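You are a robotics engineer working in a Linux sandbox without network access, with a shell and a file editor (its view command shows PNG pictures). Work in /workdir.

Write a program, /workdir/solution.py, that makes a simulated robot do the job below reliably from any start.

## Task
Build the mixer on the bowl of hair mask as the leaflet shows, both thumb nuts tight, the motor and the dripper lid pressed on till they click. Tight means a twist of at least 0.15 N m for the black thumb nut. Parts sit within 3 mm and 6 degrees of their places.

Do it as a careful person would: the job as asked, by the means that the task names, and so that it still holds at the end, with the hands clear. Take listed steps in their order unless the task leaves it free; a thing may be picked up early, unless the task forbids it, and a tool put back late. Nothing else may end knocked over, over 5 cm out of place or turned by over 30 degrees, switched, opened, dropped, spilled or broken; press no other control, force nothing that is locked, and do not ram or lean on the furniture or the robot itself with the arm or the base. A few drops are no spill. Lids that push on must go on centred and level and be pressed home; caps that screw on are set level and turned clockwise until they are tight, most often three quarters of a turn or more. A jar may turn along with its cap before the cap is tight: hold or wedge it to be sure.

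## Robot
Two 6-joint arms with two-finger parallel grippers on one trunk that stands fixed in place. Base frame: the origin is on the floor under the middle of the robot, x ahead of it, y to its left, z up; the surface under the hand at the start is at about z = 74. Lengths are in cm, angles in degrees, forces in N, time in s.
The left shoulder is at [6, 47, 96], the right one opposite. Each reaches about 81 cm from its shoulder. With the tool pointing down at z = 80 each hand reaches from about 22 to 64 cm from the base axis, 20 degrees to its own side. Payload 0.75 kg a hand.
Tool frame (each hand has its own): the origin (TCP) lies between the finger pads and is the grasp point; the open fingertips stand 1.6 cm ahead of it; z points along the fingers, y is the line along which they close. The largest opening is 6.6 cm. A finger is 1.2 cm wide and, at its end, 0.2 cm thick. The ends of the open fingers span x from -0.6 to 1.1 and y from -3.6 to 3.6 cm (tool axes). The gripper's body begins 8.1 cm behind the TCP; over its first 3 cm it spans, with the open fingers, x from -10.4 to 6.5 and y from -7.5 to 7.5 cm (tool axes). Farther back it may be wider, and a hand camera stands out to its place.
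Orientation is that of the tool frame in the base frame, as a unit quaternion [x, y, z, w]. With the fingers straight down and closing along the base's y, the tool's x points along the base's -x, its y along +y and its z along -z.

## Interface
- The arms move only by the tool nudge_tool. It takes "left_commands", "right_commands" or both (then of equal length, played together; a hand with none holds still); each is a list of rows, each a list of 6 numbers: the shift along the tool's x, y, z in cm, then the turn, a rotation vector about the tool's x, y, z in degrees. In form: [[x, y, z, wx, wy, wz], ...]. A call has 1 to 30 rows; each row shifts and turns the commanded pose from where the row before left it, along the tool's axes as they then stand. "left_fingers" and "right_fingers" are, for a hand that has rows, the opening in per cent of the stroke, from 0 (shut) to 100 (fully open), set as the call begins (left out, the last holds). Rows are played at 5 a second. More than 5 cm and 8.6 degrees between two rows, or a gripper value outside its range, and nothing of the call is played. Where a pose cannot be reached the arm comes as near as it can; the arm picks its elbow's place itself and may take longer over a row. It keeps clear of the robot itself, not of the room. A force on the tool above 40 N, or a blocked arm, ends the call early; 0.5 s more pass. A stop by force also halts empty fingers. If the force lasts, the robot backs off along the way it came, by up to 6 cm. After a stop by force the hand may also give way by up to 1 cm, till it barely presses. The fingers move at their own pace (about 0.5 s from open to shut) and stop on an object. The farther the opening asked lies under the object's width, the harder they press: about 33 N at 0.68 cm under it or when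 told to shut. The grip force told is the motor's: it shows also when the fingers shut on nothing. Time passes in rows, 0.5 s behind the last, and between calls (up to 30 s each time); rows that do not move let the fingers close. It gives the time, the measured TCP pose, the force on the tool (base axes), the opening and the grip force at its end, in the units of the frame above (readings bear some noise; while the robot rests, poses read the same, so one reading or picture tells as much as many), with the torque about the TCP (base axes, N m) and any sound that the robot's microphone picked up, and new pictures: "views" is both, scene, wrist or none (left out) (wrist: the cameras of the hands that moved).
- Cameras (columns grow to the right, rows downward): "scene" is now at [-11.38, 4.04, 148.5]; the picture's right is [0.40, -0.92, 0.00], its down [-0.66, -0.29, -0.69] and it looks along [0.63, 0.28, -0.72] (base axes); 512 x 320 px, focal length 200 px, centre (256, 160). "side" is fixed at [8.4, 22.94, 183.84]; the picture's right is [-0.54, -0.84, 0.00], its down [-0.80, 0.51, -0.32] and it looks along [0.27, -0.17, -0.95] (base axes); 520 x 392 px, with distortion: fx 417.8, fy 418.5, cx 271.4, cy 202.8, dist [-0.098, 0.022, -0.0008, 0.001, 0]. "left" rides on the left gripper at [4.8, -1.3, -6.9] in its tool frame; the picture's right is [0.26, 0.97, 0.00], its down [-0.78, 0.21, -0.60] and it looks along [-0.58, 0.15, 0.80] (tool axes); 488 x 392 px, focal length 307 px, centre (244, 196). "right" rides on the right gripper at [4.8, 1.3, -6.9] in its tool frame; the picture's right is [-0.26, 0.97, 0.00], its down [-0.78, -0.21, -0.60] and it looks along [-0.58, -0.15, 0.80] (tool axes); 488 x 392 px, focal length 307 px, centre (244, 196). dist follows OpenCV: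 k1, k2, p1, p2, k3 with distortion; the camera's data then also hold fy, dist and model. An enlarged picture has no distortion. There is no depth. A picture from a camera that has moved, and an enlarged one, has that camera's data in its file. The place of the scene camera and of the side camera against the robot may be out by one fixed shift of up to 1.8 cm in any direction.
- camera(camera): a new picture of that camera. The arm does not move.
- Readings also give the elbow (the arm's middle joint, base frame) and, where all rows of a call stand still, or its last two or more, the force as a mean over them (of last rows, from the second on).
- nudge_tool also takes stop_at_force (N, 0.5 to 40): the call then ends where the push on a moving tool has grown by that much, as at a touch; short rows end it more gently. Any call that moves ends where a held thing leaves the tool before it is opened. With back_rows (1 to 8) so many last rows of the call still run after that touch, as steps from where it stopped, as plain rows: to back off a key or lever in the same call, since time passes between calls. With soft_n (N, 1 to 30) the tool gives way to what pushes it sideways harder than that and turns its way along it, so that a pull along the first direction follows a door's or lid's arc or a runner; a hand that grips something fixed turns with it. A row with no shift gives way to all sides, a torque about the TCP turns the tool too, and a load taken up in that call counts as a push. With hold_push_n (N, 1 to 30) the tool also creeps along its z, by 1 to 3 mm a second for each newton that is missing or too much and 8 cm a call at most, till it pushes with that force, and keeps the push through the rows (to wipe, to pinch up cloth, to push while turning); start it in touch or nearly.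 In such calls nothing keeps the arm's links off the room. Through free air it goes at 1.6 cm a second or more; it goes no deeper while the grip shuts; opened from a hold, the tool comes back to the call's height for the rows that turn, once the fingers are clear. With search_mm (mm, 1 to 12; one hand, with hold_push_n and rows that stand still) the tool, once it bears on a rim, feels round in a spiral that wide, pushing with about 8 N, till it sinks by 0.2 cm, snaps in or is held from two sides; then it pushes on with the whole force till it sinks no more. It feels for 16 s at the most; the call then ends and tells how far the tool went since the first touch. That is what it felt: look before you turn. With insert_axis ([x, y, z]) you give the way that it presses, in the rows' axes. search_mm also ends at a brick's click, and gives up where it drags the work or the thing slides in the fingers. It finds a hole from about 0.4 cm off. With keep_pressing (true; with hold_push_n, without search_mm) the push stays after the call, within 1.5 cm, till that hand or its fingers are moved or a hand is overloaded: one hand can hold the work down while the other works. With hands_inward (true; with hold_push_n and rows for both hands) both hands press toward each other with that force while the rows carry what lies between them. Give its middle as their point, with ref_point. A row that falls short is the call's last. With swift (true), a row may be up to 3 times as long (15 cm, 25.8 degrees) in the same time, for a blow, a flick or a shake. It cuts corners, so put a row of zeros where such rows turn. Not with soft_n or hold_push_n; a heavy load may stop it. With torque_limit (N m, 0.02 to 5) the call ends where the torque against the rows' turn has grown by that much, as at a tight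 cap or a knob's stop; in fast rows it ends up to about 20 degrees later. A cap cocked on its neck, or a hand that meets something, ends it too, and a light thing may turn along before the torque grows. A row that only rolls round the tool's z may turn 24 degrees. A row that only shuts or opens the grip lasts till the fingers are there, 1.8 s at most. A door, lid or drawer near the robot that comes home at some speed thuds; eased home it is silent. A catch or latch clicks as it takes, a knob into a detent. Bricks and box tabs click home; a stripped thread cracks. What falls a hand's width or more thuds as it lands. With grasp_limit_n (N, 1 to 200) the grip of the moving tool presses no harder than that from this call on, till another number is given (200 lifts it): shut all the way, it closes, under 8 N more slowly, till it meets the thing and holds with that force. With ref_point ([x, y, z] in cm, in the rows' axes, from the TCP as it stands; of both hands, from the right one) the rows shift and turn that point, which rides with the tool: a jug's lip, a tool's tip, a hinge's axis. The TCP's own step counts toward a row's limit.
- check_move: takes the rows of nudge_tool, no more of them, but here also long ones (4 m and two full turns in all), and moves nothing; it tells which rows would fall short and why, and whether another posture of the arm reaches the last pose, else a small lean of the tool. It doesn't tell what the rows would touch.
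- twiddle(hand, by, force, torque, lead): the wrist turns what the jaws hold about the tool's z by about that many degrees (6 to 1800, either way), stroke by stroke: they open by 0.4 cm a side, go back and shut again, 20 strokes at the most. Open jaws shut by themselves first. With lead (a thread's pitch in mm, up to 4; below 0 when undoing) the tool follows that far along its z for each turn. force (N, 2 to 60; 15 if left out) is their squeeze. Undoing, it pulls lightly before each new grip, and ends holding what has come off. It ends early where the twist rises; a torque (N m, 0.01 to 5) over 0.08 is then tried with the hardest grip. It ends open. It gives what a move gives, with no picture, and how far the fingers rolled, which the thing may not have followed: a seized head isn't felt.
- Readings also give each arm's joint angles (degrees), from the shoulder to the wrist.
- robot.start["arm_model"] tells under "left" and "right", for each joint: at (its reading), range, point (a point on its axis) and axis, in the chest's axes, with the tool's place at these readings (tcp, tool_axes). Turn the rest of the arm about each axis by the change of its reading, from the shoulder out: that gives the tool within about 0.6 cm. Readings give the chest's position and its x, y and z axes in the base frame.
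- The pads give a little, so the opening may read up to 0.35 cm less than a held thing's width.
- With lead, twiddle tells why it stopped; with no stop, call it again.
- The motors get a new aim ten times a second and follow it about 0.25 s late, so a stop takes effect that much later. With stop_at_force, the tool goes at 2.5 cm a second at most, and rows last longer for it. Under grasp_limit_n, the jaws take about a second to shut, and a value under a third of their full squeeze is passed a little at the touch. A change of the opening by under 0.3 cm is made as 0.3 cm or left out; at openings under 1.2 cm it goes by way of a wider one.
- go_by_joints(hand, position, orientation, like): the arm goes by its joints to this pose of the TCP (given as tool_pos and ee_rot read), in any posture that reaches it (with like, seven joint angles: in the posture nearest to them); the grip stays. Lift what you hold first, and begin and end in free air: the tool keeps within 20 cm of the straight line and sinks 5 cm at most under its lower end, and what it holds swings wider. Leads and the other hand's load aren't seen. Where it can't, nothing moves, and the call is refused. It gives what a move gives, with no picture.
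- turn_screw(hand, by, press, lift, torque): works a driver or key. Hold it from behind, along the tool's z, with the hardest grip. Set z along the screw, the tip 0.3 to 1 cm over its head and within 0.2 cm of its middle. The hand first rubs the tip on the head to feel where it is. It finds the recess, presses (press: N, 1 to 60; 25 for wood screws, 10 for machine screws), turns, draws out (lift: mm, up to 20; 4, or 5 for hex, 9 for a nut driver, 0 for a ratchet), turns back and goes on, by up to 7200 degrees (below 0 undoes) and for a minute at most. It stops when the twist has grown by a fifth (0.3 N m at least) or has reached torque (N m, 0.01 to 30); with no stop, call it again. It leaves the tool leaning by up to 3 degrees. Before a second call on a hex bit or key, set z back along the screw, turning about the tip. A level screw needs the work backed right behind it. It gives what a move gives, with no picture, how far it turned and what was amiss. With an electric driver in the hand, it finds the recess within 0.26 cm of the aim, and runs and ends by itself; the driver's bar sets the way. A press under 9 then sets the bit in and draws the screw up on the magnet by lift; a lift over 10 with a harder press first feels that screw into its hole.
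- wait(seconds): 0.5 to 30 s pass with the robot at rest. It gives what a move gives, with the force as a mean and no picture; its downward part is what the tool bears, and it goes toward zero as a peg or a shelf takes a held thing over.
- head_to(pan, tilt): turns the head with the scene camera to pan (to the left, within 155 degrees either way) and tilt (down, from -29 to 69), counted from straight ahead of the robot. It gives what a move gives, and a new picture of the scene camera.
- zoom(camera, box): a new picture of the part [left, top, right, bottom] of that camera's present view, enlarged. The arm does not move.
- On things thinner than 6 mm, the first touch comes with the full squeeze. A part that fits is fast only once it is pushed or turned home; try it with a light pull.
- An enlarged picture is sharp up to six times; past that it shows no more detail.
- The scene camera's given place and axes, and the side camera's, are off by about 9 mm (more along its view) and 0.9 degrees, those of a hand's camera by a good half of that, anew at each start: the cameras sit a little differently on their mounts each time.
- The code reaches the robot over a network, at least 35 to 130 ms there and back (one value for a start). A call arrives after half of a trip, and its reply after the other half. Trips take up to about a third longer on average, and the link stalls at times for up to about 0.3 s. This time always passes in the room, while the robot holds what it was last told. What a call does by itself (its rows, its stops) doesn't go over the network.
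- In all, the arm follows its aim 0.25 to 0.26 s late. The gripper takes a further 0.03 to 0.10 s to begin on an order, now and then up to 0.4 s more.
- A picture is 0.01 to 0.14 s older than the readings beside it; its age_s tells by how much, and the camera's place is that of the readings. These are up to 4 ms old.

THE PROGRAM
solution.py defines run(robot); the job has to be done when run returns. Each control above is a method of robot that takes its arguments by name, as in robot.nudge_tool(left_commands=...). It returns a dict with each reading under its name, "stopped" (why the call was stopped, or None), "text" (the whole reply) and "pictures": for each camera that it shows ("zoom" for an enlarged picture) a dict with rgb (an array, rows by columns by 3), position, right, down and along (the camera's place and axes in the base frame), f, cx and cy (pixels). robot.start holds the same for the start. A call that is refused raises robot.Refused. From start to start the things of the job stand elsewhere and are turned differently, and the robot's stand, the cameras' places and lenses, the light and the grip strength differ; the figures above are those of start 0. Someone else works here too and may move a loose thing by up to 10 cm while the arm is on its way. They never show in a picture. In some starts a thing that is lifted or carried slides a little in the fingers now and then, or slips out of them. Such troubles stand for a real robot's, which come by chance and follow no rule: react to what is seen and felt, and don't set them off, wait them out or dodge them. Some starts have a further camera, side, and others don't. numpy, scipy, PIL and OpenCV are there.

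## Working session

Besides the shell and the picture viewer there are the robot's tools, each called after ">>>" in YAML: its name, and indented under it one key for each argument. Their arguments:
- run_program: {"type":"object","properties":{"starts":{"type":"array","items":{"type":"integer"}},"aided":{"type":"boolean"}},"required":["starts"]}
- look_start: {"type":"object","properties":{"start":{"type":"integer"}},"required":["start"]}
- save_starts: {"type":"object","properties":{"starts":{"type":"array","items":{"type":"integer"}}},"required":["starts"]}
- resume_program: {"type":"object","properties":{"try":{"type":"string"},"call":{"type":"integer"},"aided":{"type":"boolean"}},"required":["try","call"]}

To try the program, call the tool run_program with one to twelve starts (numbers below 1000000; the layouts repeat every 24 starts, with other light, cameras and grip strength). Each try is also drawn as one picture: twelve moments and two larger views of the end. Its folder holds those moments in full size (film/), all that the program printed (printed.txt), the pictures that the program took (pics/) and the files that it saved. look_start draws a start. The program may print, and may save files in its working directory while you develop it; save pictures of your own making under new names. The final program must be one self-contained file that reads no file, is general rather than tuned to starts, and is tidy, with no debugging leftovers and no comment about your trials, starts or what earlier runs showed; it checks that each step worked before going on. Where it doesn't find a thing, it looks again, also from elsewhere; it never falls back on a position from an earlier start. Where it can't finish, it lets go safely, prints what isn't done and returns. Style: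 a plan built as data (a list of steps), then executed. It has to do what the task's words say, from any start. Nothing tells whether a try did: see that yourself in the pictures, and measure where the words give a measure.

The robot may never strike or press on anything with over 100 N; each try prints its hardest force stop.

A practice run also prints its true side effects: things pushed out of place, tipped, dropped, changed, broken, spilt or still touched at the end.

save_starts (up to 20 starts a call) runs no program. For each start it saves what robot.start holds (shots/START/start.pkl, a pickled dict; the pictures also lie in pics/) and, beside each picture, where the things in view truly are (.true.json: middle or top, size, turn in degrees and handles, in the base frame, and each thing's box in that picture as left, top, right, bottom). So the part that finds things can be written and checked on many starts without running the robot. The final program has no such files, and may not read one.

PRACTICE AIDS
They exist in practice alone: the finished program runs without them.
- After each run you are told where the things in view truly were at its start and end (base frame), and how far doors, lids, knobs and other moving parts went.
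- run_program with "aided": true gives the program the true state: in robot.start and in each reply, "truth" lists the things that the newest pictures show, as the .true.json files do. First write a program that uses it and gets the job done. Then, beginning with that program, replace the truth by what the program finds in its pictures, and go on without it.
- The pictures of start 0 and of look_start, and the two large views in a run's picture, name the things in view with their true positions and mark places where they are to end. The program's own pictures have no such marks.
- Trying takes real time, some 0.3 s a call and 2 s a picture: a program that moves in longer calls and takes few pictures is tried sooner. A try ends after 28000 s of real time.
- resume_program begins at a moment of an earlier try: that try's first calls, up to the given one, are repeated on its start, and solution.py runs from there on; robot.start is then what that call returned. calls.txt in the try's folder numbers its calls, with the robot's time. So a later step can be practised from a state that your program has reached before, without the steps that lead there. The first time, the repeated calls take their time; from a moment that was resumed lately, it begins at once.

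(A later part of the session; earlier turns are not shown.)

```bash
cd /workdir && cat src/h_table.py src/h_takestock.py
```

```text
# ---------------------------------------------------------------- the bench: what stands where, and looking at it

PICTURE = np.array([488.0, 392.0])
WRIST_FOCUS = 306.6
PARKED = {"left": (-20, -15, 100, 0, 85), "right": (-5, -15, 100, 0, 85)}
SAFE_Z = 87.0   # above all loose parts, wherever they may have got to
STIRS = ((0.05, 1.0), (0.3, 4.0), (1.0, 12.0), (2.2, 28.0))
TABLE = (Shape(box((20, 130), (-120, 130), (60, TABLE_Z))), shift())


class Bench:
    def __init__(self, robot):
        self.robot, self.belief = robot, Belief()
        self.left, self.right = self.arms = [Arm(robot, self.belief, side) for side in ("left", "right")]
        self.left.mate, self.right.mate = self.right, self.left
        picture = robot.head_to(pan=12, tilt=50)["pictures"]["scene"]
        self.head = Node(self.belief, None, camera_frame(picture), doubt((1.3, 1.3, 1.5), 0.9))
        self.things = [Thing(self.belief, kind) for kind in STOCK]
        self.boards, self.bowl = self.all(*BOARDS), self.all(BOWL)[0]
        self.fitted, self.done, self.clutter = {"bowl": self.bowl}, set(), []

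    def all(self, *kinds):
        return [thing for thing in self.things if thing.kind in kinds]

    def bodies(self, *without):
        """Everything that a hand must keep clear of, but for what the hands carry."""
        return [t.body for t in self.things if t not in without and t.root.parent not in self.arms] + [TABLE] + self.clutter

    def kin(self, thing):
        return [t for t in self.things if t is not thing and t.root is thing.root]

    def screens(self, thing):
        return [arm.body for arm in self.arms] + [t.screen for t in self.things if t is not thing and not t.missing]

    def over_board(self, points):
        """How far within a board's edge each point lies; negative beside the boards."""
        inside = [PLANK.hull.max(0)[:2] - np.abs(carry(inverse(board.frame), points)[:, :2]) for board in self.boards]
        return np.max(np.min(inside, -1), 0)

    # looking

    def overview(self):
        """One large picture of the bench, pieced together from enlarged ones of the scene camera."""
        wide = View(self.robot.camera(camera="scene")["pictures"]["scene"], self.head.frame)
        self.clutter = clutter_in(wide)
        corners = np.clip(wide.project(list(product((23, 78), (-44, 74), (TABLE_Z, 84)))), 0, wide.size)
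        tile = np.array([16, 10]) * round(wide.f / 36)
        counts = np.minimum(np.ceil(np.ptp(corners, axis=0) / tile).astype(int), wide.size // tile)
        first = np.clip((corners.min(0) + corners.max(0) - counts * tile) / 2, 0, wide.size - counts * tile).astype(int)

        def enlarged(corner):
            picture = self.robot.zoom(camera="scene", box=np.r_[corner, corner + tile].tolist())["pictures"]["zoom"]
            rgb, (x, y) = np.asarray(picture["rgb"]), corner
            wanted, given = (cv2.GaussianBlur(part.astype(np.float32) + 4, (0, 0), 5) for part in (
                wide.rgb[y:y + tile[1], x:x + tile[0]], cv2.resize(rgb, tile.tolist(), interpolation=cv2.INTER_AREA)))
            return dict(picture, rgb=np.clip(rgb * cv2.resize(wanted / given, rgb.shape[1::-1]), 0, 255).astype(np.uint8))

        tiles = [[enlarged(first + tile * (i, j)) for i in range(counts[0])] for j in range(counts[1])]
        return View(dict(tiles[0][0], rgb=np.vstack([np.hstack([t["rgb"] for t in row]) for row in tiles])), self.head.frame)

    def snap(self, arm, things=(), most=5.0):
        """A picture from the hand's camera, enlarged so far that the things still fit in."""
        middle, half = PICTURE / 2, PICTURE / 2
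        if things:
            pixels = []
            for thing in things:
                local = carry(inverse(arm.camera.frame) @ thing.frame, thing.kind.shape.hull)
                most = min(most, max(thing.kind.finest * local[:, 2].mean() / WRIST_FOCUS, 1))
                unsure = self.unsureness(arm.camera, thing, thing.centre)[1]
                margin = 6 + 2.5 * np.sqrt(np.trace(unsure[:3, :3]) / 2) * WRIST_FOCUS / max(local[:, 2].min(), 4)
                flat = local[:, :2] / np.maximum(local[:, 2:], 1) * WRIST_FOCUS + PICTURE / 2
                pixels += [flat.min(0) - margin, flat.max(0) + margin]
            low, high = np.clip([np.min(pixels, 0), np.max(pixels, 0)], 0, PICTURE)
            half = PICTURE / 2 * np.clip(((high - low) / PICTURE).max(), 1 / most, 1)
            middle = np.clip((low + high) / 2, half, PICTURE - half)
        picture = self.robot.zoom(camera=arm.side, box=np.r_[middle - half, middle + half].tolist())["pictures"]["zoom"]
        arm.note_picture(picture)
        return View(picture, arm.camera.frame)

    def unsureness(self, camera, node, pivot, across=np.inf):
        """How a node moves against a camera with the belief's figures, and the covariance of that.

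        The fewer pixels the node spans, the less its size in the picture tells about its distance."""
        slopes = node.motion(pivot) - camera.motion(pivot)
        ray = pivot - camera.frame[:3, 3]
        jitter = doubt((0.015, 0.015, (0.004 + 1.2 / across) * length(ray)), 0.15, rotation_of(turn_between(UP, ray)))
        return slopes, slopes @ self.belief.cov @ slopes.T + jitter

    def match(self, view, kind, frame, unsure):
        """The best fit of a part's edges within its uncertainty."""
        shape, firm = kind.shape, np.linalg.inv(unsure)
        axis, scale = frame[:3, 2], view.scale(carry(frame, shape.centre))
        sideways = np.sqrt(np.linalg.eigvalsh(view.frame[:3, :2].T @ unsure[:3, :3] @ view.frame[:3, :2])[-1])
        spin = np.sqrt(axis @ unsure[3:, 3:] @ axis)
        lean = np.sqrt(max(np.trace(unsure[3:, 3:]) - spin ** 2, 0) / 2)
        pace = min(kind.period / 3, 40 / shape.half[0]) if kind.period else 360
        count = int(min(2.5 * spin, kind.period / 2) / pace + 0.4)
        starts = [frame @ turn(2, k * pace) for k in range(-count, count + 1)]
        if lean > 8:
            leans = np.vstack([np.zeros((1, 2))] + [ring(15 * k, 6 * k) for k in range(1, int(lean / 7.5) + 1)])
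            starts = [nudged(start, np.r_[0, 0, 0, frame[:3, :2] @ way], carry(frame, shape.centre)) for start in starts for way in leans]
        ray = carry(frame, shape.centre) - view.eye
        deep, swell = np.sqrt(unit(ray) @ unsure[:3, :3] @ unit(ray)), 6 * length(ray) / (shape.radius * scale)
        count = int(min(2.5 * deep / swell, 3))
        starts = [shift(*unit(ray) * k * max(swell, 0.8 * deep)) @ start for start in starts for k in range(-count, count + 1)]
        if 2.5 * sideways * scale > 8 or len(starts) > 5:
            stride = 2 if sideways * scale < 30 else 4
            starts = [found for _, found in sorted((view.slide(shape, start, 3 * sideways * scale, stride) for start in starts),
                                                   key=lambda slid: -slid[0])[:3]] + [frame]
        loose = scale * (min(sideways, 0.1) + np.radians(min(lean, 6)) * shape.radius + 0.01 * np.sqrt(np.trace(unsure[:3, :3])) * shape.radius)
        reaches = (20, 14, 8, 5, 3, 2) if loose > 10 else (12, 8, 4, 2) if loose > 4 else (7, 4, 2)
        fits = [fit_edges([view], shape, start, firm, reaches, frame) for start in starts]
        expected = view.outline(shape, frame)[3].sum()
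        for fit in fits:
            fit.score *= min(fit.seen / (0.7 * expected + 1), 1)
        away = [difference(fit.frame, frame, shape.centre) for fit in fits]
        return max(zip(fits, away), key=lambda pair: pair[0].score - 0.004 * pair[1] @ firm @ pair[1])[0]

    def measure(self, camera, view, thing, least=0.33):
        """Finds a thing in a picture and takes that into the belief.

        Gives the score of the match, 0 if the thing isn't there, and None where too little of it can be seen."""
        view.frame, view.screens = camera.frame, self.screens(thing)
        scale = view.scale(thing.centre)
        slopes, unsure = self.unsureness(camera, thing, thing.centre, 2 * thing.kind.shape.radius * scale)
        if thing.missing or view.outline(*thing.body)[3].sum() < 12 + min(0.6 * scale * np.sqrt(np.trace(unsure[:3, :3])), 30):
            return None
        fit = self.match(view, thing.kind, thing.frame, unsure)
        step = difference(fit.frame, thing.frame, thing.kind.shape.centre)
        surprise = step @ np.linalg.solve(unsure, step)
        if fit.score - 0.003 * max(surprise - 12, 0) < least or surprise > 60:
            return 0 if fit.seen > 60 else None
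        self.belief.absorb(slopes, unsure, step, fit.spread)
        return fit.score - 0.002 * surprise

    def measure_fingers(self, arm, view):
        """The fingers in a picture tell how the camera sits on the hand."""
        shape, view.frame, view.screens = fingertips(round(arm.gap, 2)), arm.camera.frame, []
        slopes, unsure = self.unsureness(arm.camera, arm, carry(arm.frame, shape.centre))
        fit = self.match(view, Kind("fingers", shape), arm.frame, unsure)
        if fit.score > 0.52:
            self.belief.absorb(slopes, unsure, difference(fit.frame, arm.frame, shape.centre), fit.spread)

    def find(self, camera, view, thing):
        """Measures a thing that may have moved, a little or else a good deal. The farther, the better it has to match."""
        thing.stir(*STIRS[0])
        outcomes = [(0, self.belief.state())]
        for level, stir in enumerate(STIRS):
            with self.belief.trial():
                if level:
                    thing.stir(*stir)
                score = self.measure(camera, view, thing, 0.21 + 0.055 * level)
                if score and thing.out_of_pads:
                    score = 0
                if score is None and len(outcomes) == 1:
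                    return None
                if score:
                    outcomes.append((score - 0.055 * level, self.belief.state()))
            if score and score > 0.42:
                break
        score, state = max(outcomes, key=lambda outcome: outcome[0])
        self.belief.go_back(state)
        return score

    def look(self, arm, thing, kin=(), most=5.0):
        """Takes a picture of a thing and gives what find gives. Its kin are measured too, and may vouch for it."""
        view = self.snap(arm, [thing], most)
        found = self.find(arm.camera, view, thing)
        vouched = [self.measure(arm.camera, view, other) for other in kin]
        return found or (None if any(vouched) else found)

    # moving about

    def swept(self, arm, postures, gap):
        """For each posture, balls that fill the arm, its hand and its load."""
        balls = hand_balls(round(max(arm.gap, gap or 0), 1))
        if arm.load:
            balls = np.vstack([balls, spread_balls(arm.load.local, filling_of(arm.load.kind))])
        return np.concatenate([spread_balls(arm.tool_at(postures), balls), arm.limb_balls(postures)], -2)

    def clearance(self, arm, postures, gap=None, limit=3.0, without=()):
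        """For each posture, how far the arm, its hand and its load stay from everything."""
        balls = self.swept(arm, postures, gap)
        others = [arm.mate.body] + ([arm.mate.load.body] if arm.mate.load else [])
        limbs = arm.mate.limb_balls(arm.mate.joints)
        large = balls[..., balls.reshape(-1, balls.shape[-2], 4)[0, :, 3] > 2, None, :]
        apart = (np.linalg.norm(large[..., :3] - limbs[:, :3], axis=-1) - large[..., 3] - limbs[:, 3]).min((-1, -2))
        return np.minimum(room_for(balls, self.bodies(*without) + others, limit), apart)

    def route(self, arm, goal, gap=None):
        """Postures to pass on the way to a goal posture, and by how much that way falls short of a safe distance."""
        options = []
        for first, last in sorted(product((0, 6, 12, 20, 28), repeat=2), key=sum):
            corners = np.array([arm.joints, arm.raised(arm.joints, first), arm.raised(goal, last), goal])
            if np.isfinite(strain(corners[1:3][[first > 0, last > 0]])).all():
                counts = [int(np.abs(b - a) @ (0.5, 0.5, 0.4, 0.15, 0.2, 0.08)) + 1 for a, b in zip(corners, corners[1:])]
                way = np.vstack([np.linspace(a, b, n, endpoint=False) for a, b, n in zip(corners, corners[1:], counts)] + [goal])
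                room, tips = self.clearance(arm, way, gap), arm.tool_at(way)[:, :3, 3]
                ends = [room[k] + 0.25 * np.linalg.norm(tips - tips[k], axis=1) - 0.2 for k in (0, -1)]
                low = lowest(self.swept(arm, way, gap))
                floors = [low[k] + np.linalg.norm((tips - tips[k])[:, :2], axis=1) - 4 for k in (0, -1)]
                dip = min(0.1 * (np.minimum(np.minimum(*floors), SAFE_Z - 1) - low).max(), 0.5)
                options.append((max((np.minimum(np.minimum(*ends), 2.5) - room).max(), dip), corners[1:]))
                if options[-1][0] <= 0:
                    break
        short, corners = min(options, key=lambda option: option[0])
        return corners, short

    def travel(self, arm, goal, gap=None, pace=1.2):
        """Takes the arm to a posture by a free way."""
        arm.anchor()
        corners, short = self.route(arm, goal, gap)
        if short > 1.5:
            raise Mishap(f"no free way for the {arm.side} arm")
        if arm.follow(corners, pace, 2, gap=gap):
            raise Mishap(f"the {arm.side} arm was stopped on its way")

    def park(self, arm):
        goal = np.r_[PARKED[arm.side], np.clip(arm.joints[5], -90, 90)]
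        if np.abs(arm.joints - goal)[:3].max() > 5:
            self.travel(arm, goal)

    def vantages(self, arm, point, distance, elevation=90):
        """Postures from which the hand's camera sees a point from about an elevation, the easiest first."""
        tools = np.array([turn(2, heading) @ turn(1, 180 + tilt) @ turn(2, roll - heading) for tilt in (0, 15, 30, 45, 60)
                          for heading in range(0, 360, 45 if tilt else 360) for roll in range(0, 360, 30)])
        sight = carry(arm.lens, distance * unit(np.array([0, -0.25, 1])))
        tools[:, :3, 3] = point - tools[:, :3, :3] @ sight
        back = unit((tools @ arm.lens)[:, :3, 3] - point)
        low = np.maximum(SAFE_Z - lowest(spread_balls(tools, hand_balls(STROKE))), 0)
        tools[:, :3, 3] += back * (low / np.maximum(back[:, 2], 0.3))[:, None]
        postures = arm.solve(tools)
        cost = strain(postures) + low / 20 + np.abs(postures - arm.joints)[:, 3:].max(1) / 400
        cost += (360 / elevation * (np.sin(np.radians(elevation)) - back[:, 2])) ** 2 / 4
        order = np.argsort(cost)[:min(np.isfinite(cost).sum(), 120)]
        return postures[order][self.clearance(arm, postures[order], STROKE, 4.0) > 3.5]

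    def tour(self, arm, point, distance, count, elevation=90):
        """Takes the hand's camera to see a point, each time from another side."""
        options = self.vantages(arm, point, distance, elevation)
        sights = unit((arm.tool_at(options) @ arm.lens)[:, :3, 3] - point)
        cost = np.linspace(0, 90 / elevation, len(options))
        for _ in range(min(count, len(options))):
            best = cost.argmin()
            self.travel(arm, options[best], STROKE)
            yield
            cost += 3 * np.maximum(1 - np.linalg.norm(sights - sights[best], axis=1) / 0.6, 0)
            cost += np.abs(options - options[best]).max(1) / 150

    def inspect(self, arm, thing, views=1, least=0.0):
        """Measures a thing and its kin from above, and from other sides if need be."""
        seen = 0
        for _ in self.tour(arm, thing.centre, 15 + thing.kind.shape.radius, views + 2):
            seen += (self.look(arm, thing, self.kin(thing), 4.0 if seen else 2.0) or 0) > least
            if seen == views:
                break
        if not seen:
            raise Lost(thing)


# ---------------------------------------------------------------- finding the things

LIKELY = {HOLDER_BOARD: 0.15, PEG_BOARD: 0.15, LEAFLET: 0.15, BOWL: 0.2, ORANGE: 0.25, BLUE: 0.25, PIN: 0.25}
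RIVALS = ((HOLDER_BOARD,), (PEG_BOARD,), (LEAFLET,), (BOWL, LID, COVER, MOTOR, DRIPPER), (ORANGE, BLUE, CAP, NUT, BUSH, PIN), (BEATER,))
LEAFLET_PLACES = list(product((72, 88), (0, 16, 32)))
GAPS = (6.6, 5.0, 3.6, 6.6, 4.3, 5.8, 6.6, 3.0)


def ground(bench, thing, frame, camera):
    """Takes a sighting into the belief: the thing rests on a board or on the table, and flat if it is clear of all edges."""
    kind, eye = thing.kind, camera.frame[:3, 3]

    def lowered(frame, level):
        ray = carry(frame, kind.shape.centre) - eye
        return shift(*ray * (level - carry(frame, kind.shape.hull)[:, 2].min()) / ray[2]) @ frame

    raised = lowered(frame, BOARD_Z)
    inside = bench.over_board(carry(raised, np.vstack([kind.shape.centre, kind.shape.hull])))
    level = BOARD_Z if kind not in STEADY and inside[0] > 0 and (inside.min() > 0 or abs(wrap(tilt_of(frame), 90)) < 8) else TABLE_Z
    if kind in STEADY or (inside.min() > 0.7 or inside.max() < -0.9) and abs(wrap(tilt_of(frame), 180)) < 12:
        frame = nudged(frame, np.r_[0, 0, 0, turn_between(frame[:3, 2], UP * frame[2, 2])], carry(frame, kind.shape.centre))
        height, lean = (0.04, 0.25) if kind.keyed else (0.25, 3.0)
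    else:
        height, lean = 0.4, 3.0 if kind.keyed else 9.0
    spin = 50 if kind is BOWL else 4 if kind.keyed else 30 if tilt_of(frame) < 12 else 9
    thing.put(lowered(frame, level), camera, (0.4, 0.4, height), (lean, lean, spin))


def home_of(bench, thing):
    """Where a thing was last seen, or else the board that its like lie on."""
    return thing.centre if thing.centre[2] > 50 else bench.boards[thing.kind in (BEATER, BUSH, LID)].centre


def look_for(bench, camera, view, things, found):
    """Shares sightings out among missing things, the likeliest first. The rest are kept as leads."""
    def worth(thing, seen):
        centre = carry(seen.frame, thing.kind.shape.centre)
        astray = length((centre - home_of(bench, thing))[:2]) * (thing.kind not in STEADY)
        doubted = sum(length(centre[:2] - place) < 3 for place in thing.false_places)
        return seen.score - (0.25 if camera is bench.head else 0.04) * np.clip((astray - 22) / 20, 0, 1) - 0.0001 * astray - 0.08 * doubted

    offers = [(worth(thing, seen), thing, seen) for thing in things for seen in found if seen.kind is thing.kind]
    for score, thing, seen in sorted(offers, key=lambda offer: -offer[0]):
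        if thing.missing and is_free(thing.kind, seen.frame, bench.screens(thing)):
            if score > LIKELY.get(thing.kind, 0.3):
                state = bench.belief.state()
                ground(bench, thing, seen.frame, camera)
                if not is_free(thing.kind, thing.frame, [twin.body for twin in bench.all(thing.kind) if twin is not thing and not twin.missing]):
                    bench.belief.go_back(state)
            elif score > (0.17 if camera is bench.head else 0.22):
                thing.leads.append((score, carry(seen.frame, thing.kind.shape.centre)))


def review(bench, camera, view):
    """Checks the loose parts that a picture should show, and then looks for all that is missing."""
    view.frame = camera.frame
    for thing in bench.things:
        if thing.parent is None and not thing.missing and thing.kind not in STEADY:
            view.screens = []
            whole = view.outline(*thing.body)[3].sum()
            view.screens = bench.screens(thing)
            if view.holds(view.project(carry(thing.frame, thing.kind.shape.hull))).all() and view.outline(*thing.body)[3].sum() > 0.75 * whole:
                thing.missing = True
                found = sightings(view, thing.kind, [thing.centre], 2.0, [thing.frame], 3)
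                look_for(bench, camera, view, [thing], found)
                thing.missing &= all(seen.score < 0.16 for seen in found)
    spacing = 16 if camera is bench.head else 6
    places = [(x, y) for x in range(23 + spacing // 2, 73, spacing) for y in range(-46 + spacing // 2, 82, spacing)]
    for kinds in RIVALS:
        view.screens, missing, found = bench.screens(None), [thing for thing in bench.all(*kinds) if thing.missing], []
        for kind in dict.fromkeys(thing.kind for thing in missing):
            held = [seen for seen in sightings(view, PIN, [], 0, [bench.boards[0].frame @ PIN_IN_HOLDER] * (kind is PIN)) if seen.score > 0.35]
            found += held or sightings(view, kind, LEAFLET_PLACES if kind is LEAFLET else places, 0.6 * spacing)
        look_for(bench, camera, view, missing, found)


def search(bench, thing):
    """Looks for a missing thing with the hands' cameras: where it seems to be, else ever farther from its home."""
    home, followed = home_of(bench, thing), []
    points = [home] + sorted(map(np.array, product((32, 46, 60), range(-34, 72, 15), (BOARD_Z,))), key=lambda point: length(home - point))
    while thing.missing and points:
        for score, lead in sorted(thing.leads, key=lambda lead: -lead[0]):
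            if score > 0.17 + 0.02 * len(followed) and all(length(lead - other) > 3 for other in followed):
                followed.append(lead)
                points.insert(0, lead)
                break
        point = points.pop(0)
        arm = bench.left if point[1] > 5 else bench.right
        if not arm.load:
            bench.park(arm.mate)
            for _ in bench.tour(arm, point, 21, 1):
                review(bench, arm.camera, bench.snap(arm))
    thing.leads = []
    if thing.missing:
        raise Mishap(f"the {thing.kind.name} is not to be found")


def overlook(bench):
    for arm in bench.arms:
        bench.park(arm)
    return bench.overview()


def follow_bowl(bench, view):
    """Finds the bowl with what is built on it in a picture of the whole bench. Tells whether it has been moved."""
    mark = bench.fitted.get("cover") or bench.fitted.get("lid")
    if mark is None:
        return False
    before, state = mark.frame, bench.belief.state()
    bench.bowl.loosen((4, 4, 0.02), (0.05, 0.05, 25))
    if bench.measure(bench.head, view, mark, 0.3) and length(difference(mark.frame, before) * (1, 1, 0, 0, 0, 0.15)) > 1.5:
        bench.bowl.loosen((0.4, 0.4, 0.01), (0.01, 0.01, 2))
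        return True
    bench.belief.go_back(state)
    return False


def calibrate(bench, arm, targets):
    """Looks at large things from postures far apart, and so learns the errors of the arm and its camera."""
    looks, before = [], bench.belief.cov.copy()
    for gap, thing in zip(GAPS, [thing for thing in targets if not thing.missing] * len(GAPS)):
        options = bench.vantages(arm, thing.centre, 15 + 1.2 * thing.kind.shape.radius)
        if len(options):
            apart = [np.linalg.norm((options - joints) * (1, 1, 1, 1, 1, 0.5), axis=1) for joints, *_ in looks]
            bench.travel(arm, options[np.min(apart, 0).argmax() if looks else 0], gap)
            view = bench.snap(arm)
            looks.append((arm.joints, arm.gap, view))

    def take_in(first, least):
        """Goes through the looks from one of them on. Gives how well they agree with each other."""
        agreement = 0.0
        for arm.joints, arm.gap, view in looks[first:] + looks[:first]:
            bench.measure_fingers(arm, view)
            view.frame, view.screens = arm.camera.frame, [arm.body]
            shown = {thing: view.outline(*thing.body)[3].sum() for thing in bench.all(BOWL, LID, COVER, MOTOR, *BOARDS)}
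            for thing in sorted(shown, key=shown.get, reverse=True):
                if shown[thing] > least:
                    agreement += max((bench.measure(arm.camera, view, thing) or 0) - 0.3, 0) * shown[thing]
        return agreement

    def tried(first):
        with bench.belief.trial():
            return take_in(first, 130)

    first = max(range(len(looks)), key=tried, default=0)
    take_in(first, 130)
    bench.belief.cov = before
    take_in(first, 60)
    arm.note(arm.reply)
    bench.park(arm)


def survey(bench, step):
    review(bench, bench.head, overlook(bench))
    for thing in bench.all(*STEADY):
        if thing.missing:
            search(bench, thing)
    calibrate(bench, bench.right, bench.all(COVER, MOTOR))
    calibrate(bench, bench.left, bench.all(BOWL, LID))
    for thing in bench.things:
        if thing.missing:
            search(bench, thing)


def afloat(bench, thing):
    """How far a loose part seems to hang over what it should rest on, or to be sunk in it."""
    corners = carry(thing.frame, thing.kind.shape.hull)
    inside, bottom = bench.over_board(corners), corners[:, 2].min()
    return abs(bottom - np.clip(bottom, BOARD_Z if inside.min() > 0.3 else TABLE_Z, BOARD_Z if inside.max() > -0.3 else TABLE_Z))


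def identify(bench, arm, thing):
    """Looks closely at a loose part from two sides, to be sure of how it lies."""
    looks, guesses = [], []
    for _ in bench.tour(arm, thing.centre, 15 + thing.kind.shape.radius, 2):
        if not looks:
            review(bench, arm.camera, bench.snap(arm))
        if thing.missing:
            raise Lost(thing)
        view = bench.snap(arm, [thing], 2.5)
        view.screens = bench.screens(thing)
        looks.append((arm.joints, view))
        for seen in sightings(view, thing.kind, [thing.centre], 1.2, [thing.frame], 2):
            if len(guesses) < 3 + 2 * len(looks) and all(length(other[:3, 2] - seen.frame[:3, 2]) > 0.15 for _, other in guesses):
                guesses.append((arm.joints, seen.frame))

    def adopt(guess):
        """Takes a guess into the belief. Gives the length of the edges that bear it out."""
        arm.joints, frame = guess
        ground(bench, thing, frame, arm.camera)
        evidence = 0.0
        for arm.joints, view in looks:
            score = bench.measure(arm.camera, view, thing, 0.27)
            evidence += max((score or 0) - 0.22, 0) * np.sqrt(view.outline(*thing.body)[3].sum())
        return evidence * np.exp(-2.5 * afloat(bench, thing) ** 2)

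    def tried(guess):
        with bench.belief.trial():
            return adopt(guess) * (1.1 if tilt_of(thing.frame) < 35 else 1)

    if not guesses or adopt(max(guesses, key=tried)) < 0.8:
        raise Lost(thing)
```

```bash
cd /workdir && cat src/c_parts.py src/e_belief.py; cat harness.py
```

```text
# ---------------------------------------------------------------- the parts and the hand


@dataclass(eq=False)
class Kind:
    """A sort of part. Its z axis points up once it is fitted."""

    name: str
    shape: Shape
    bands: tuple = ()        # (radius, low, high) of the round stretches that the fingers may take, the best first
    handle: tuple = (0, 0)   # where the axis of those stretches lies
    period: float = 0.0      # the turn after which it looks the same; 0 for a plain turned part
    keyed: bool = False      # it has to be fitted at a given turn
    stands: bool = True      # it may be set down upright on the way
    heft: float = 0.0        # how much it matters to hold it near its middle
    finest: float = 70.0     # pixels to the centimetre, beyond which its facets show
    rests: tuple = (0,)      # the tilts at which it may lie
    face: tuple = ()         # the gap of the fingertips and the height at which they press it home
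    lift: float = 3.0        # how far it has to go straight up when it is taken


def toothed(count, root, tip, height, colour):
    tooth = [(root, -0.12, 0), (tip, -0.051, 0), (tip, 0.051, 0), (root, 0.12, 0)]
    outline = np.vstack([carry(turn(2, 360 * k / count), tooth)[:, :2] for k in range(count)])
    wheel = Lathe([(0.3, 0, 1), (tip, 0, 0), (tip, height, 0), (0.3, height, 0)], colour, outline=0)
    return wheel, Trace(outline, height, facing=1), Trace(outline, 0, facing=-1)


def post(x, y, foot, wide, shoulder, slim, top, colour, chamfer=0.1):
    return Lathe([(0, foot, 0), (wide, foot, 0.5), (wide, shoulder, 0.5), (slim, shoulder, 0.5), (slim, top - chamfer, 0.4),
                  (slim - chamfer, top, 1), (0, top, 0)], colour, shift(x, y))


SHAFTS = ((2.2, 0.0), (-2.2, 0.0))
STUDS = ((5.5, 0.4), (-5.5, 0.4))
DRIVE = (1.2, 3.72)
SPOUT = (0.0, -5.5)
WIRE = ((0.63, 0, 0.44), (1.93, 0, 0.82), (1.93, 0, 4.55), (0.3, 0, 5.98))

BOWL = Kind("bowl", Shape(
    Lathe([(0, 0, 0), (6.3, 0, 0.5), (7.8, 8.0, 1), (7.8, 8.6, 1), (7.8, 8.8, 0.2), (7.4, 8.8, 0.2), (6.4, 1.5, 0), (0, 1.5, 0)],
          "glass", outline=0),
    Lathe([(0, 1.5, 0), (6.4, 1.5, 0), (6.54, 2.13, 1), (0, 2.13, 0)], "mask", outline=0),
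    *[Lathe([(0, 2.13, 0), (0.3, 2.13, 1), (0.3, 3.52, 2), (0.14, 3.72, 3), (0, 3.72, 0)], "steel", shift(x, y), 2) for x, y in SHAFTS]),
    period=180, keyed=True)
BEATER = Kind("beater", Shape(
    Lathe([(0, 0, 0), (0.63, 0, 1), (0.63, 2.55, 0.5), (0.3, 3.03, 0.3), (0.3, 10.27, 1), (0.17, 10.4, 2), (0, 10.4, 0)], "steel"),
    *[rod(carry(turn(2, a), p), carry(turn(2, a), q), 0.095, "steel", 0.5) for a in (0, 90, 180, 270) for p, q in zip(WIRE, WIRE[1:])]),
    bands=((0.3, 6.4, 10.3),), period=90, stands=False, heft=0.05, rests=(0, 90, 101))
LID = Kind("lid", Shape(
    Lathe([(0, -1.27, 0), (7.3, -1.27, 0), (7.3, -0.45, 0), (8, -0.45, 0.5), (8, 0, 1), (0, 0, 0)], "cream"),
    *[Bore(x, y, 0, [(0.88, 0, 2), (0.79, 0.1, 2)]) for x, y in SHAFTS], Bore(*SPOUT, 0, [(0.82, 0, 2), (0.73, 0.1, 2)]),
    *[post(x, y, 0, 0.6, 2.83, 0.3, 4.13, "cream") for x, y in STUDS], post(*DRIVE, 0, 0.8, 0.9, 0.4, 3.24, "cream")),
    bands=((0.4, 0.9, 3.14),), handle=DRIVE, period=360, keyed=True)
BUSH = Kind("bush", Shape(
    Lathe([(0.323, 0, 0.5), (0.637, 0, 0.5), (0.757, 0.12, 0.5), (0.757, 0.49, 0.5), (1.1, 0.49, 1), (1.1, 1.4, 1), (0.323, 1.4, 1)], "grey")),
    bands=((1.1, 0.49, 1.4),), rests=(0, 49, 90, 180))
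ORANGE = Kind("orange gear", Shape(
    *toothed(28, 2.02, 2.33, 0.7, "orange"), Lathe([(0.323, 0.7, 0), (0.9, 0.7, 1), (0.9, 1.6, 2), (0.323, 1.6, 2)], "orange", outline=2)),
    bands=((0.9, 0.7, 1.6), (2.33, 0, 0.7)), period=360 / 28, rests=(0, 24, 148, 180))
BLUE = Kind("blue gear", Shape(
    *toothed(20, 1.42, 1.73, 0.7, "blue"), Lathe([(0.423, 0.7, 0), (0.8, 0.7, 0.5), (0.8, 2.6, 1), (0.423, 2.6, 1)], "blue")),
    bands=((0.8, 0.7, 2.6), (1.73, 0, 0.7)), period=360 / 20, rests=(0, 26, 112, 180))
COVER = Kind("cover", Shape(
    prism([(s * x, y) for s in (1, -1) for x, y in ((4.61, -3.0), (6.62, -1.21), (6.62, 2.39), (2.8, 6.42))], 0, 3.26, "green"),
    Lathe([(2.25, 3.26, 0.5), (2.585, 3.26, 0.5), (2.585, 4.8, 1), (2.25, 4.8, 1)], "green", shift(*DRIVE)),
    circle(*DRIVE, 3.26, 0.96), *[circle(x, y, 3.26, 0.36, 2) for x, y in STUDS]),
    bands=((2.585, 3.26, 4.8),), handle=DRIVE, period=360, keyed=True)
NUT = Kind("thumb nut", Shape(
    Lathe([(0.328, 0.1, 0.5), (0.44, 0, 0.5), (0.717, 0, 1), (0.717, 0.706, 0.5), (0.98, 0.706, 0.3), (1.08, 0.81, 0.7), (1.08, 2.0, 1),
           (0.328, 2.0, 1)], "black")),
    bands=((1.09, 0.81, 2.0), (0.717, 0, 0.7)), finest=50, rests=(0, 90, 180))
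MOTOR = Kind("motor", Shape(
    Lathe([(0, 0.8, 0), (1.09, 0.8, 0), (1.09, 0, 0.7), (2.045, 0, 0.5), (2.2, 0.155, 0.7), (2.2, 6.21, 0), (0, 6.21, 0)], "cream"),
    Lathe([(0, 6.21, 0), (2.2, 6.21, 1), (2.2, 7.4, 1), (0, 7.4, 0)], "green"),
    Lathe([(0, 7.4, 0), (2.2, 7.4, 0), (2.2, 8.78, 0.3), (1.774, 9.4, 0.5), (0, 9.4, 0)], "cream"),
    Lathe([(0, 9.4, 0), (1.084, 9.4, 1), (1.084, 9.7, 0.7), (0, 9.8, 0)], "green")),
    bands=((2.2, 0.2, 8.75),), heft=0.25, rests=(0, 90, 180), face=(3.2, 9.4))
DRIPPER = Kind("dripper", Shape(
    Lathe([(0.29, 0, 1), (0.545, 0, 0.5), (0.693, 0.15, 0.5), (0.693, 1.2, 0.7), (1.09, 1.2, 1), (1.9, 3.0, 0.5), (1.9, 6.2, 1),
           (1.6, 6.2, 1), (1.6, 3.1, 0), (0.29, 1.3, 0)], "yellow")),
    bands=((1.9, 3.0, 6.2), (0.693, 0.15, 1.2)), stands=False, heft=0.05, rests=(0, 66, 90, 180))
CAP = Kind("dripper lid", Shape(
    Lathe([(0.282, 0, 0.3), (1.45, 0, 0.3), (1.55, 0.5, 0), (2.0, 0.5, 1), (2.0, 1.5, 1), (0.485, 1.5, 1.5), (0.282, 1.3, 1.5)], "white")),
    bands=((2.0, 0.5, 1.5),), rests=(0, 24, 180), face=(2.2, 1.5))
PIN = Kind("drip pin", Shape(
    Lathe([(0, 0, 0), (0.08, 0, 0.5), (0.25, 0.55, 0), (0.25, 5.52, 0), (0, 5.52, 0)], "steel"),
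    Lathe([(0, 5.52, 0), (0.75, 5.52, 1), (0.75, 7.04, 0.7), (0.6, 7.2, 0.7), (0, 7.2, 0)], "red")),
    bands=((0.75, 5.52, 7.05), (0.25, 1.2, 5.5)), stands=False, rests=(0, 86), lift=6.5)
PLANK = box((-13.5, 13.5), (-15.5, 15.5), (0, 0.8), "wood")
PEG_BOARD = Kind("board with pegs", Shape(PLANK, *[rod((x, -11, 0.8), (x, -11, 2.8), 0.28, "wood", 6) for x in (2, 9.5)]), period=360, keyed=True)
HOLDER_BOARD = Kind("board with holders", Shape(
    PLANK, box((-10.6, -7.4), (9.4, 12.6), (0.8, 2.2), "wood", 3), box((4.9, 7.1), (9.9, 12.1), (0.8, 6.6), "wood", 3)), period=360, keyed=True)
LEAFLET = Kind("leaflet", Shape(*[Block([(x, y, z) for y in (-21, 21) for x, z in ((0, 0), (13.5, 26.5), (back, 0))], "white", weight)
                                  for back, weight in ((0.3, 1), (13.5, 0))]), period=90, keyed=True)
BOARDS = (HOLDER_BOARD, PEG_BOARD)
PIN_IN_HOLDER = shift(6, 11, 1.1)
STEADY = (*BOARDS, LEAFLET, BOWL)   # these stand flat on the table
STOCK = (*BOARDS, LEAFLET, BOWL, LID, COVER, MOTOR, DRIPPER, ORANGE, ORANGE, BLUE, PIN, CAP, NUT, NUT, BUSH, BUSH, BEATER, BEATER)

TIP = 1.64
PAD = np.array([0.3, 0.0, 0.7])
STROKE = 6.6
FINGER = ((TIP, -0.155, 0.837, 0.0, 0.156), (-3.0, -1.83, 1.75, 0.47, 2.21), (-4.4, -2.3, 2.1, 0.6, 3.1), (-8.1, -2.0, 2.6, 0.6, 3.4))
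PALM = (((-2.3, 2.7), (-7.5, 7.5), (-10.6, -8.1)), ((2.7, 6.5), (-2.6, 2.6), (-9.6, -6.5)),
        ((-10.4, -2.3), (-2.4, 2.4), (-14.5, -9.0)), ((-3.2, 3.2), (-3.6, 3.6), (-22.0, -10.6)))


def finger_blocks(gap, sections, grown=0.0):
    return [Block([(x, side * (gap / 2 + y), z + grown) for z, x0, x1, y0, y1 in sections
                   for x in (x0 - grown, x1 + grown) for y in (y0, y1 + grown)], "black") for side in (1, -1)]


@cache
def hand_shape(gap):
    """The hand with its fingers at a gap, a little larger than life."""
    return Shape(*finger_blocks(gap, FINGER[:2], 0.04), *finger_blocks(gap, FINGER[1:], 0.1), *[box(*sides, "black") for sides in PALM])


@cache
def fingertips(gap):
    """The front parts of the fingers, with only the edges that are really there."""
    blocks = finger_blocks(gap, FINGER[:2])
    for block in blocks:
        real = block.ends[:, :, 2].max(1) > 0
        block.ends, block.faces = block.ends[real], block.faces[real]
    return Shape(*blocks)


def fill(low, high, radius):
    """Middles of a row of balls that just fills a stretch."""
    inner = max(high - low - 2 * radius, 0)
    return (low + high) / 2 + np.linspace(-inner / 2, inner / 2, int(np.ceil(inner / (1.5 * radius))) + 1)


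@cache
def hand_balls(gap):
    """Rows of x, y, z and radius that fill the hand."""
    balls, z = [], TIP - 0.1
    while z > -8:
        x0, x1, y0, y1 = (np.interp(-z, [-row[0] for row in FINGER], [row[k] for row in FINGER]) for k in range(1, 5))
        radius = (y1 - y0) / 2
        balls += [(x, side * (gap / 2 + y0 + radius), z, radius) for x in fill(x0, x1, radius) for side in (1, -1)]
        z -= 1.6 * radius
    for sides in PALM:
        radius = min(high - low for low, high in sides) / 2
        balls += [(*middle, 1.1 * radius) for middle in product(*[fill(low, high, radius) for low, high in sides])]
    return np.array(balls)


# ---------------------------------------------------------------- what is known, and how well


def doubt(position, angle, axes=np.eye(3)):
    """Covariance of a frame that is good to so many cm and degrees along the given axes."""
    both = np.kron(np.eye(2), axes)
    return both @ np.diag(np.r_[np.broadcast_to(position, 3), np.broadcast_to(angle, 3)] ** 2.0) @ both.T


class Belief:
    """One Kalman filter over the arms' errors, the cameras' mounts and the places of all things."""

    SIZE = 6 * (len(STOCK) + 7)

    def __init__(self):
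        self.nodes, self.cov = [], np.zeros((self.SIZE, self.SIZE))

    def enrol(self, node):
        self.nodes.append(node)
        return slice(6 * len(self.nodes) - 6, 6 * len(self.nodes))

    def reset(self, node, spread):
        self.cov[node.slot] = self.cov[:, node.slot] = 0
        self.cov[node.slot, node.slot] = spread

    def state(self):
        return self.cov.copy(), [dict(vars(node)) for node in self.nodes]

    def go_back(self, state):
        """Returns to a state. The robot must have rested since."""
        self.cov = state[0]
        for node, figures in zip(self.nodes, state[1]):
            vars(node).update(figures)

    @contextmanager
    def trial(self):
        """Whatever is taken in within this block is forgotten afterwards."""
        before = self.state()
        yield
        self.go_back(before)

    def absorb(self, slopes, before, step, after):
        """Takes in that slopes @ state, known to within before, turned out to be step to within after."""
        gain = self.cov @ slopes.T @ np.linalg.inv(before)
        for node, change in zip(self.nodes, (gain @ step).reshape(-1, 6)):
            node.correct(change)
        self.cov -= gain @ (before - after) @ gain.T
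        self.cov = (self.cov + self.cov.T) / 2


class Node:
    """An uncertain frame that rides on its parent, or stands in the room."""

    def __init__(self, belief, parent, local, spread):
        self.belief, self.slot = belief, belief.enrol(self)
        self.attach(parent, local, spread)

    def attach(self, parent, local, spread):
        self.parent, self.local = parent, local
        self.belief.reset(self, spread)

    @property
    def frame(self):
        return self.local if self.parent is None else self.parent.frame @ self.local

    def loosen(self, position, angle):
        """Allows for an unseen movement; the figures are along the room's axes."""
        self.belief.cov[self.slot, self.slot] += doubt(position, angle, self.frame[:3, :3].T)

    def correct(self, change):
        self.local = self.local @ make_frame(rotation_of(change[3:]), change[:3])

    def own_motion(self, pivot):
        frame = self.frame
        axes = frame[:3, :3]
        return np.block([[axes, np.radians(cross(axes.T, pivot - frame[:3, 3])).T], [np.zeros((3, 3)), axes]])

    def motion(self, pivot):
        """How the body point at pivot shifts and turns with each figure of the belief."""
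        slopes = np.zeros((6, Belief.SIZE)) if self.parent is None else self.parent.motion(pivot)
        slopes[:, self.slot] = self.own_motion(pivot)
        return slopes


class Thing(Node):
    """A part, a board or the leaflet. While it is missing, it stays an obstacle where it was last seen."""

    def __init__(self, belief, kind):
        super().__init__(belief, None, shift(), doubt(1.0, 1.0))
        self.kind, self.missing, self.false_places, self.leads, self.failed_grips = kind, True, [], [], []
        self.seat, self.clicked, self.tries = None, False, 0

    def put(self, frame, camera, position, angle):
        """Sets it where a camera saw it on a known level, so that it shares that camera's error."""
        self.attach(None, frame, np.zeros((6, 6)))
        ray, slopes, cov = self.centre - camera.frame[:3, 3], camera.motion(self.centre), self.belief.cov
        slopes[:3] -= np.outer(ray / ray[2], slopes[2])
        slopes[3:5] = 0
        slopes = np.linalg.solve(self.own_motion(self.centre), slopes)
        shared = slopes @ cov
        cov[self.slot], cov[:, self.slot], cov[self.slot, self.slot] = shared, shared.T, shared @ slopes.T
        self.loosen(position, angle)
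        self.missing = False

    def stir(self, position, angle):
        """Allows for the ways in which it may have moved: between the pads, or along what carries it, but never as far as its twin."""
        if isinstance(self.parent, Arm):
            back = inverse(self.local)
            lever = np.block([[np.eye(3), np.radians(cross(np.eye(3), -carry(back, PAD))).T], [np.zeros((3, 3)), np.eye(3)]])
            spread = doubt(position * np.array([1, 0.4, 1]), angle * np.array([0.6, 1, 0.6]), back[:3, :3])
            self.belief.cov[self.slot, self.slot] += lever @ spread @ lever.T
        elif self.parent is None:
            self.loosen(position * np.array([1, 1, 0.15]), angle * np.array([0.05, 0.05, 1]))
        else:
            play = 1.0 if self.kind is LID else 0.3
            self.loosen(min(position, 0.3) * np.array([play, play, 0.2]), min(angle, 4.0) * np.array([0.1, 0.1, 0.5]))
            if STOCK.count(self.kind) > 1:
                position, angle = min(position, 0.3), min(angle, 4.0)
            self.parent.stir(*(position, angle) if self.parent.parent or position > 0.5 else (0.1 * position, 0.03 * angle))

    @property
    def out_of_pads(self):
        """Whether it counts as held, though the fingers would not touch it."""
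        if not isinstance(self.parent, Arm):
            return False
        pads = PAD + np.outer((0.5, -0.5), (0, self.parent.gap, 0))
        return self.kind.shape.distance(carry(inverse(self.local), pads)).max() > 0.9

    @property
    def root(self):
        return self.parent.root if isinstance(self.parent, Thing) else self

    @property
    def body(self):
        return self.kind.shape, self.frame

    @property
    def screen(self):
        """The body as it hides others; a board must not hide the foot of what stands on it."""
        return self.kind.shape, shift(z=-0.6 * (self.kind in BOARDS)) @ self.frame

    @property
    def centre(self):
        return carry(self.frame, self.kind.shape.centre)


"""Development wrappers: logging, overlays, checkpoints."""
import sys,os,time,pickle,io,json,glob
sys.path.insert(0,'/workdir')
import core
from core import *
np.set_printoptions(precision=2,suppress=True,linewidth=200)
KINDS={k.name:k for k in vars(core).values() if isinstance(k,Kind)}
TRUE={'mixer bowl':BOWL,'bowl lid':LID,'wire beater':BEATER,'grey bush':BUSH,'orange gear':ORANGE,'blue gear':BLUE,'gear cover':COVER,'black thumb nut':NUT,'cordless motor':MOTOR,'oil dripper':DRIPPER,'dripper lid':CAP,'red drip pin':PIN}
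class S: n=0; robot=None; out=None; truth=[]; pic=0; save="runs" in os.getcwd(); t0=time.time()
def log(*a):
    if S.out is None: S.out=open('log.txt','w')
    print("%4d"%S.n,*a,file=S.out,flush=True)
S.seen={}
core.print=lambda *a: (log('MISHAP',*a),print(*a))
def watch(truth):
    for t in truth:
        if t['name'] in ('cordless motor','mixer bowl','oil dripper','dripper lid','red drip pin','gear cover','bowl lid','blue gear'):
            o=S.seen.get(t['name'])
            if o is None or length(np.subtract(o['centre'],t['centre']))>0.25 or abs(wrap(o['yaw']-t['yaw']))>4:
                if o is not None and o['centre'][2]<79 and t['centre'][2]<79: log('  moved',t['name'],o['centre'],o['yaw'],'->',t['centre'],t['yaw'])
                S.seen[t['name']]=t
class Spy:
    def __init__(s,robot): s.r=robot; s.start=robot.start; s.Refused=robot.Refused; S.robot=s
    def __getattr__(s,name):
        def f(**k):
            S.n+=1
            try: r=getattr(s.r,name)(**k)
            except s.Refused as e: log('REFUSED',name,str(e)[:200]); raise
            if r.get('truth'): S.truth=r['truth']+(S.truth if k.get('camera')=='scene' and name=='zoom' else []); watch(r['truth'])
            extra=[l for l in r['text'].split('\n') if l and not l.startswith(('left_','right_','left joints','right joints','time_s','chest','head pan','zoom','scene','picture','stops so far','taken'))]
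            if r['stopped'] or (extra and name not in('zoom',)): log('   !',name,r['stopped'] or '',[e[:220] for e in extra if e!=r['stopped']])
            return r
        return f
def overlay(view,shape,frames,name):
    out=[view.outline(shape,T,500)[1] for T in frames]; px=np.vstack(out)
    if not len(px): return
    lo,hi=np.maximum(px.min(0)-25,0).astype(int),np.minimum(px.max(0)+25,view.size).astype(int)
    k=400/max(hi-lo); im=cv2.resize(view.rgb[lo[1]:hi[1],lo[0]:hi[0]],None,fx=k,fy=k,interpolation=cv2.INTER_CUBIC)
    im=(255*(im/255.)**0.75).astype(np.uint8)
    for P,c in zip(out,[(255,0,255),(0,255,255)]):
        for p in P[::1 if c[0] else 3]:
            x,y=(p-lo+0.5)*k-0.5; cv2.circle(im,(int(x*8),int(y*8)),7,c,-1,cv2.LINE_AA,3)
    os.makedirs('m',exist_ok=True); cv2.imwrite('m/%04d_%s.jpg'%(S.n,name.replace(' ','')),im[::-1,::-1,::-1])
def true_of(thing):
    c=[t for t in S.truth if TRUE.get(t['name']) is thing.kind]
    return min(c,key=lambda t:length(thing.centre-t['centre'])) if c else None
def wrap_(owner,name,after=None,before=None):
    old=getattr(owner,name)
    def new(*a,**k):
        if before: before(*a,**k)
        r=old(*a,**k)
        if after: after(r,*a,**k)
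        return r
    setattr(owner,name,new)
def on_match(fit,bench,view,kind,frame,unsure):
    d=difference(fit.frame,frame,kind.shape.centre)
    S.last='%s score %.2f seen %d step %s chi %.0f'%(kind.name,fit.score,fit.seen,d,d@np.linalg.solve(unsure,d))
    if kind.name=='fingers': log('  m',S.last)
    elif S.save: overlay(view,kind.shape,[fit.frame,frame],kind.name)
def on_measure(r,bench,camera,view,thing,*a):
    if r is None: return
    t=true_of(thing)
    log('  m' if r else '  m FAIL',getattr(camera.parent,'side','head')[0],S.last,*(['true',thing.centre-t['centre'],'tilt %.1f/%d'%(tilt_of(thing.frame),t['tilt'])] if t else []))
wrap_(Bench,'match',on_match); wrap_(Bench,'measure',on_measure)
wrap_(Bench,'route',lambda r,b,arm,goal,gap=None: log(' travel',arm.side,goal.round(),'short %.1f'%r[1]))
wrap_(Arm,'settle',lambda r,arm,goal,point=(0,0,0),*a,**k: log('  settle',difference(arm.frame,goal,point)))
wrap_(Arm,'fingers',lambda r,arm,gap,**k: log('  fingers',arm.side,gap,'->',arm.gap,arm.reply[arm.side+'_grip_force']))
wrap_(core.Descent,'sink',lambda r,d,h: log('  sink to %.2f at %.2f'%(h,d.height),'aside',d.aside,'off',difference(d.arm.frame,d.tool(d.height),d.thing.local[:3,3]),'F',d.arm.reply[d.arm.side+'_force'],'gap',d.arm.gap))
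def pitch(hold): return round(float(np.degrees(np.arctan2(-hold[0,2],-hold[2,2]))))
wrap_(core,'pick',before=lambda b,arm,thing,hold,width,lift: log('PICK',arm.side,thing.kind.name,'pitch',pitch(hold),'w',width,'at',thing.centre))
wrap_(core,'stage',before=lambda b,arm,frame: log('STAGE',arm.side,frame[:3,3]))
wrap_(core,'hand_over',before=lambda b,arm,o: log('PASS',arm.side,[pitch(h) for h,w in o]))
wrap_(core.Descent,'line_up',before=lambda d: log('FIT',d.arm.side,d.step.name,'pitch',pitch(d.arm.load.local)))
wrap_(core,'put_down',before=lambda b,arm: log('PUT DOWN',arm.side))
wrap_(core,'follow_bowl',lambda r,b,v: log('FOLLOW BOWL',r,b.bowl.centre,'%.0f'%yaw_of(b.bowl.frame)))
wrap_(core,'search',before=lambda b,t: log('SEARCH',t.kind.name))
wrap_(core,'check_seat',lambda r,b,arm,t,*a: log('SEAT',t.kind.name,np.array(seat_error(t,t.parent.frame@t.seat))))
def on_look_for(r,b,camera,view,things,found):
    for thing in things:
        t=true_of(thing); sc=np.array([s.score for s in found if s.kind is thing.kind][:3])
        if thing.missing and len(things)>1 and camera is not b.head and not (sc>0.2).any(): continue
        log('  spot',thing.kind.name,*(['MISSING'] if thing.missing else [thing.centre,'tilt %d'%tilt_of(thing.frame)]+(['true',thing.centre-t['centre'],t['tilt']] if t else [])),sc)
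        if thing.missing and len(things)==1 and S.save: cv2.imwrite('m/%04d_miss_%s.jpg'%(S.n,thing.kind.name.replace(' ','')),view.rgb[:,:,::-1])
wrap_(core,'look_for',on_look_for)
wrap_(core,'identify',lambda r,b,arm,t: log('IDENT',t.kind.name,t.centre,'tilt %d'%tilt_of(t.frame),*(['true',t.centre-true_of(t)['centre'],true_of(t)['tilt']] if true_of(t) else [])))
def yaws(): return [(t['name'],t['yaw']) for t in S.truth if t['name'] in('mixer bowl','bowl lid')]
wrap_(core,'lid_askew',lambda r,b: log('ASKEW %.1f bowl %.1f lid %.1f'%(r,yaw_of(b.bowl.frame),yaw_of(b.fitted['lid'].frame)),yaws()))
wrap_(core,'hook_nearer',before=lambda b,t: log('HOOK',t.kind.name,t.centre))
wrap_(core,'slide_way',lambda r,*a: log('SLIDE',r[:3,3]))
wrap_(core,'fetch_nearer',before=lambda b,t: log('FETCH NEARER',t.kind.name))
wrap_(core,'seat_error',lambda r,t,seat: log('  nut off',np.array(r)) if t.kind is NUT and t.parent in t.belief.nodes[:6] and r[1]<1 else 0)
def hook(step):
    act=step.action
    def action(b,s):
        log('STEP',s.name); act(b,s); b.done.add(s.name); checkpoint(b,s.name)
    step.action=action
for _s in PLAN: hook(_s)
def resume(robot,path,upto=None):
    robot=Spy(robot); b=restore('/workdir/runs/'+path+'.pkl'); log('undone',execute(b,PLAN[:upto])); return b
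os.makedirs('m',exist_ok=True) if S.save else 0
class P(pickle.Pickler):
    def persistent_id(s,o):
        if isinstance(o,Kind): return o.name
        if isinstance(o,Spy): return 'robot'
class U(pickle.Unpickler):
    def persistent_load(s,i): return S.robot if i=='robot' else KINDS[i]
def checkpoint(bench,tag):
    os.makedirs('ck',exist_ok=True)
    for a in bench.arms: a.reply={k:v for k,v in a.reply.items() if k!='pictures'}
    with open('ck/%s.pkl'%tag,'wb') as f: P(f).dump((bench,S.n))
    log('CHECKPOINT',tag,'call',S.n,'real %.0f cpu %.0f'%(time.time()-S.t0,time.process_time()),'robot',bench.left.reply['time_s'])
def restore(path):
    bench,S.n=U(open(path,'rb')).load(); vars(bench).setdefault('clutter',[])
    for a in bench.arms: a.droop=a.droop*(int(path.split('runs/')[1][:3])>44)
    return bench
def true_things(start):
    T={}
    for f in glob.glob('/workdir/shots/%d/pics/*.true.json'%start):
        for t in json.load(open(f))['things']: T[(t['name'],tuple(t['centre']))]=t
    return list(T.values())
def _before_follow(arm,path,*a,**k): S.f0=(arm.joints.copy(),arm.aim.copy(),arm.droop.copy())
def _after_follow(r,arm,path,pace=1.0,rest=1,free=True,**k):
    with open('servo.jsonl','a') as f: f.write(json.dumps(dict(n=S.n,side=arm.side,q0=S.f0[0].tolist(),a0=S.f0[1].tolist(),droop=S.f0[2].tolist(),path=np.array(path).tolist(),aim=arm.aim.tolist(),q=arm.joints.tolist(),free=free,pace=pace,rest=rest,load=arm.load.kind.name if arm.load else None,t=arm.reply['time_s'],stop=bool(r)))+'\n')
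def rejoin(b,run,n):
    """Arms' state as it was after call n of a run."""
    S.n=n
    for a in b.arms: a.note(S.robot.start)
    for l in open('/workdir/runs/%s/servo.jsonl'%run):
        d=json.loads(l)
        if d['n']<=n:
            a=b.left if d['side']=='left' else b.right; a.aim=np.array(d['aim']); a.droop=np.array(d['droop'])
def tr(*names): return [(t['name'][-5:],t['centre'],t['yaw'],t['tilt']) for t in S.truth if t['name'] in names and t['centre'][2]>78]
wrap_(Arm,'roll',lambda r,arm,d,*a,**k: log('  roll %.0f at %.0f T %.2f F %.0f'%(d,arm.rolled,arm.twist,arm.push),*tr('bowl lid','black thumb nut')) if d>0 else 0)
wrap_(Arm,'press',lambda r,arm,goal,way,force,*a,**k: log('  press',force,'F',arm.reply[arm.side+'_force'],'at',difference(arm.frame,goal)))
_t=core.tighten
def _tighten(arm):
    old=arm.play
    def play(*a,**k): r=old(*a,**k); log('   tighten at %.0f T %.2f F %.0f'%(arm.rolled,arm.twist,arm.push),*tr('bowl lid')); return r
    arm.play=play
    try: return _t(arm)
    finally: del arm.play
core.tighten=_tighten
```

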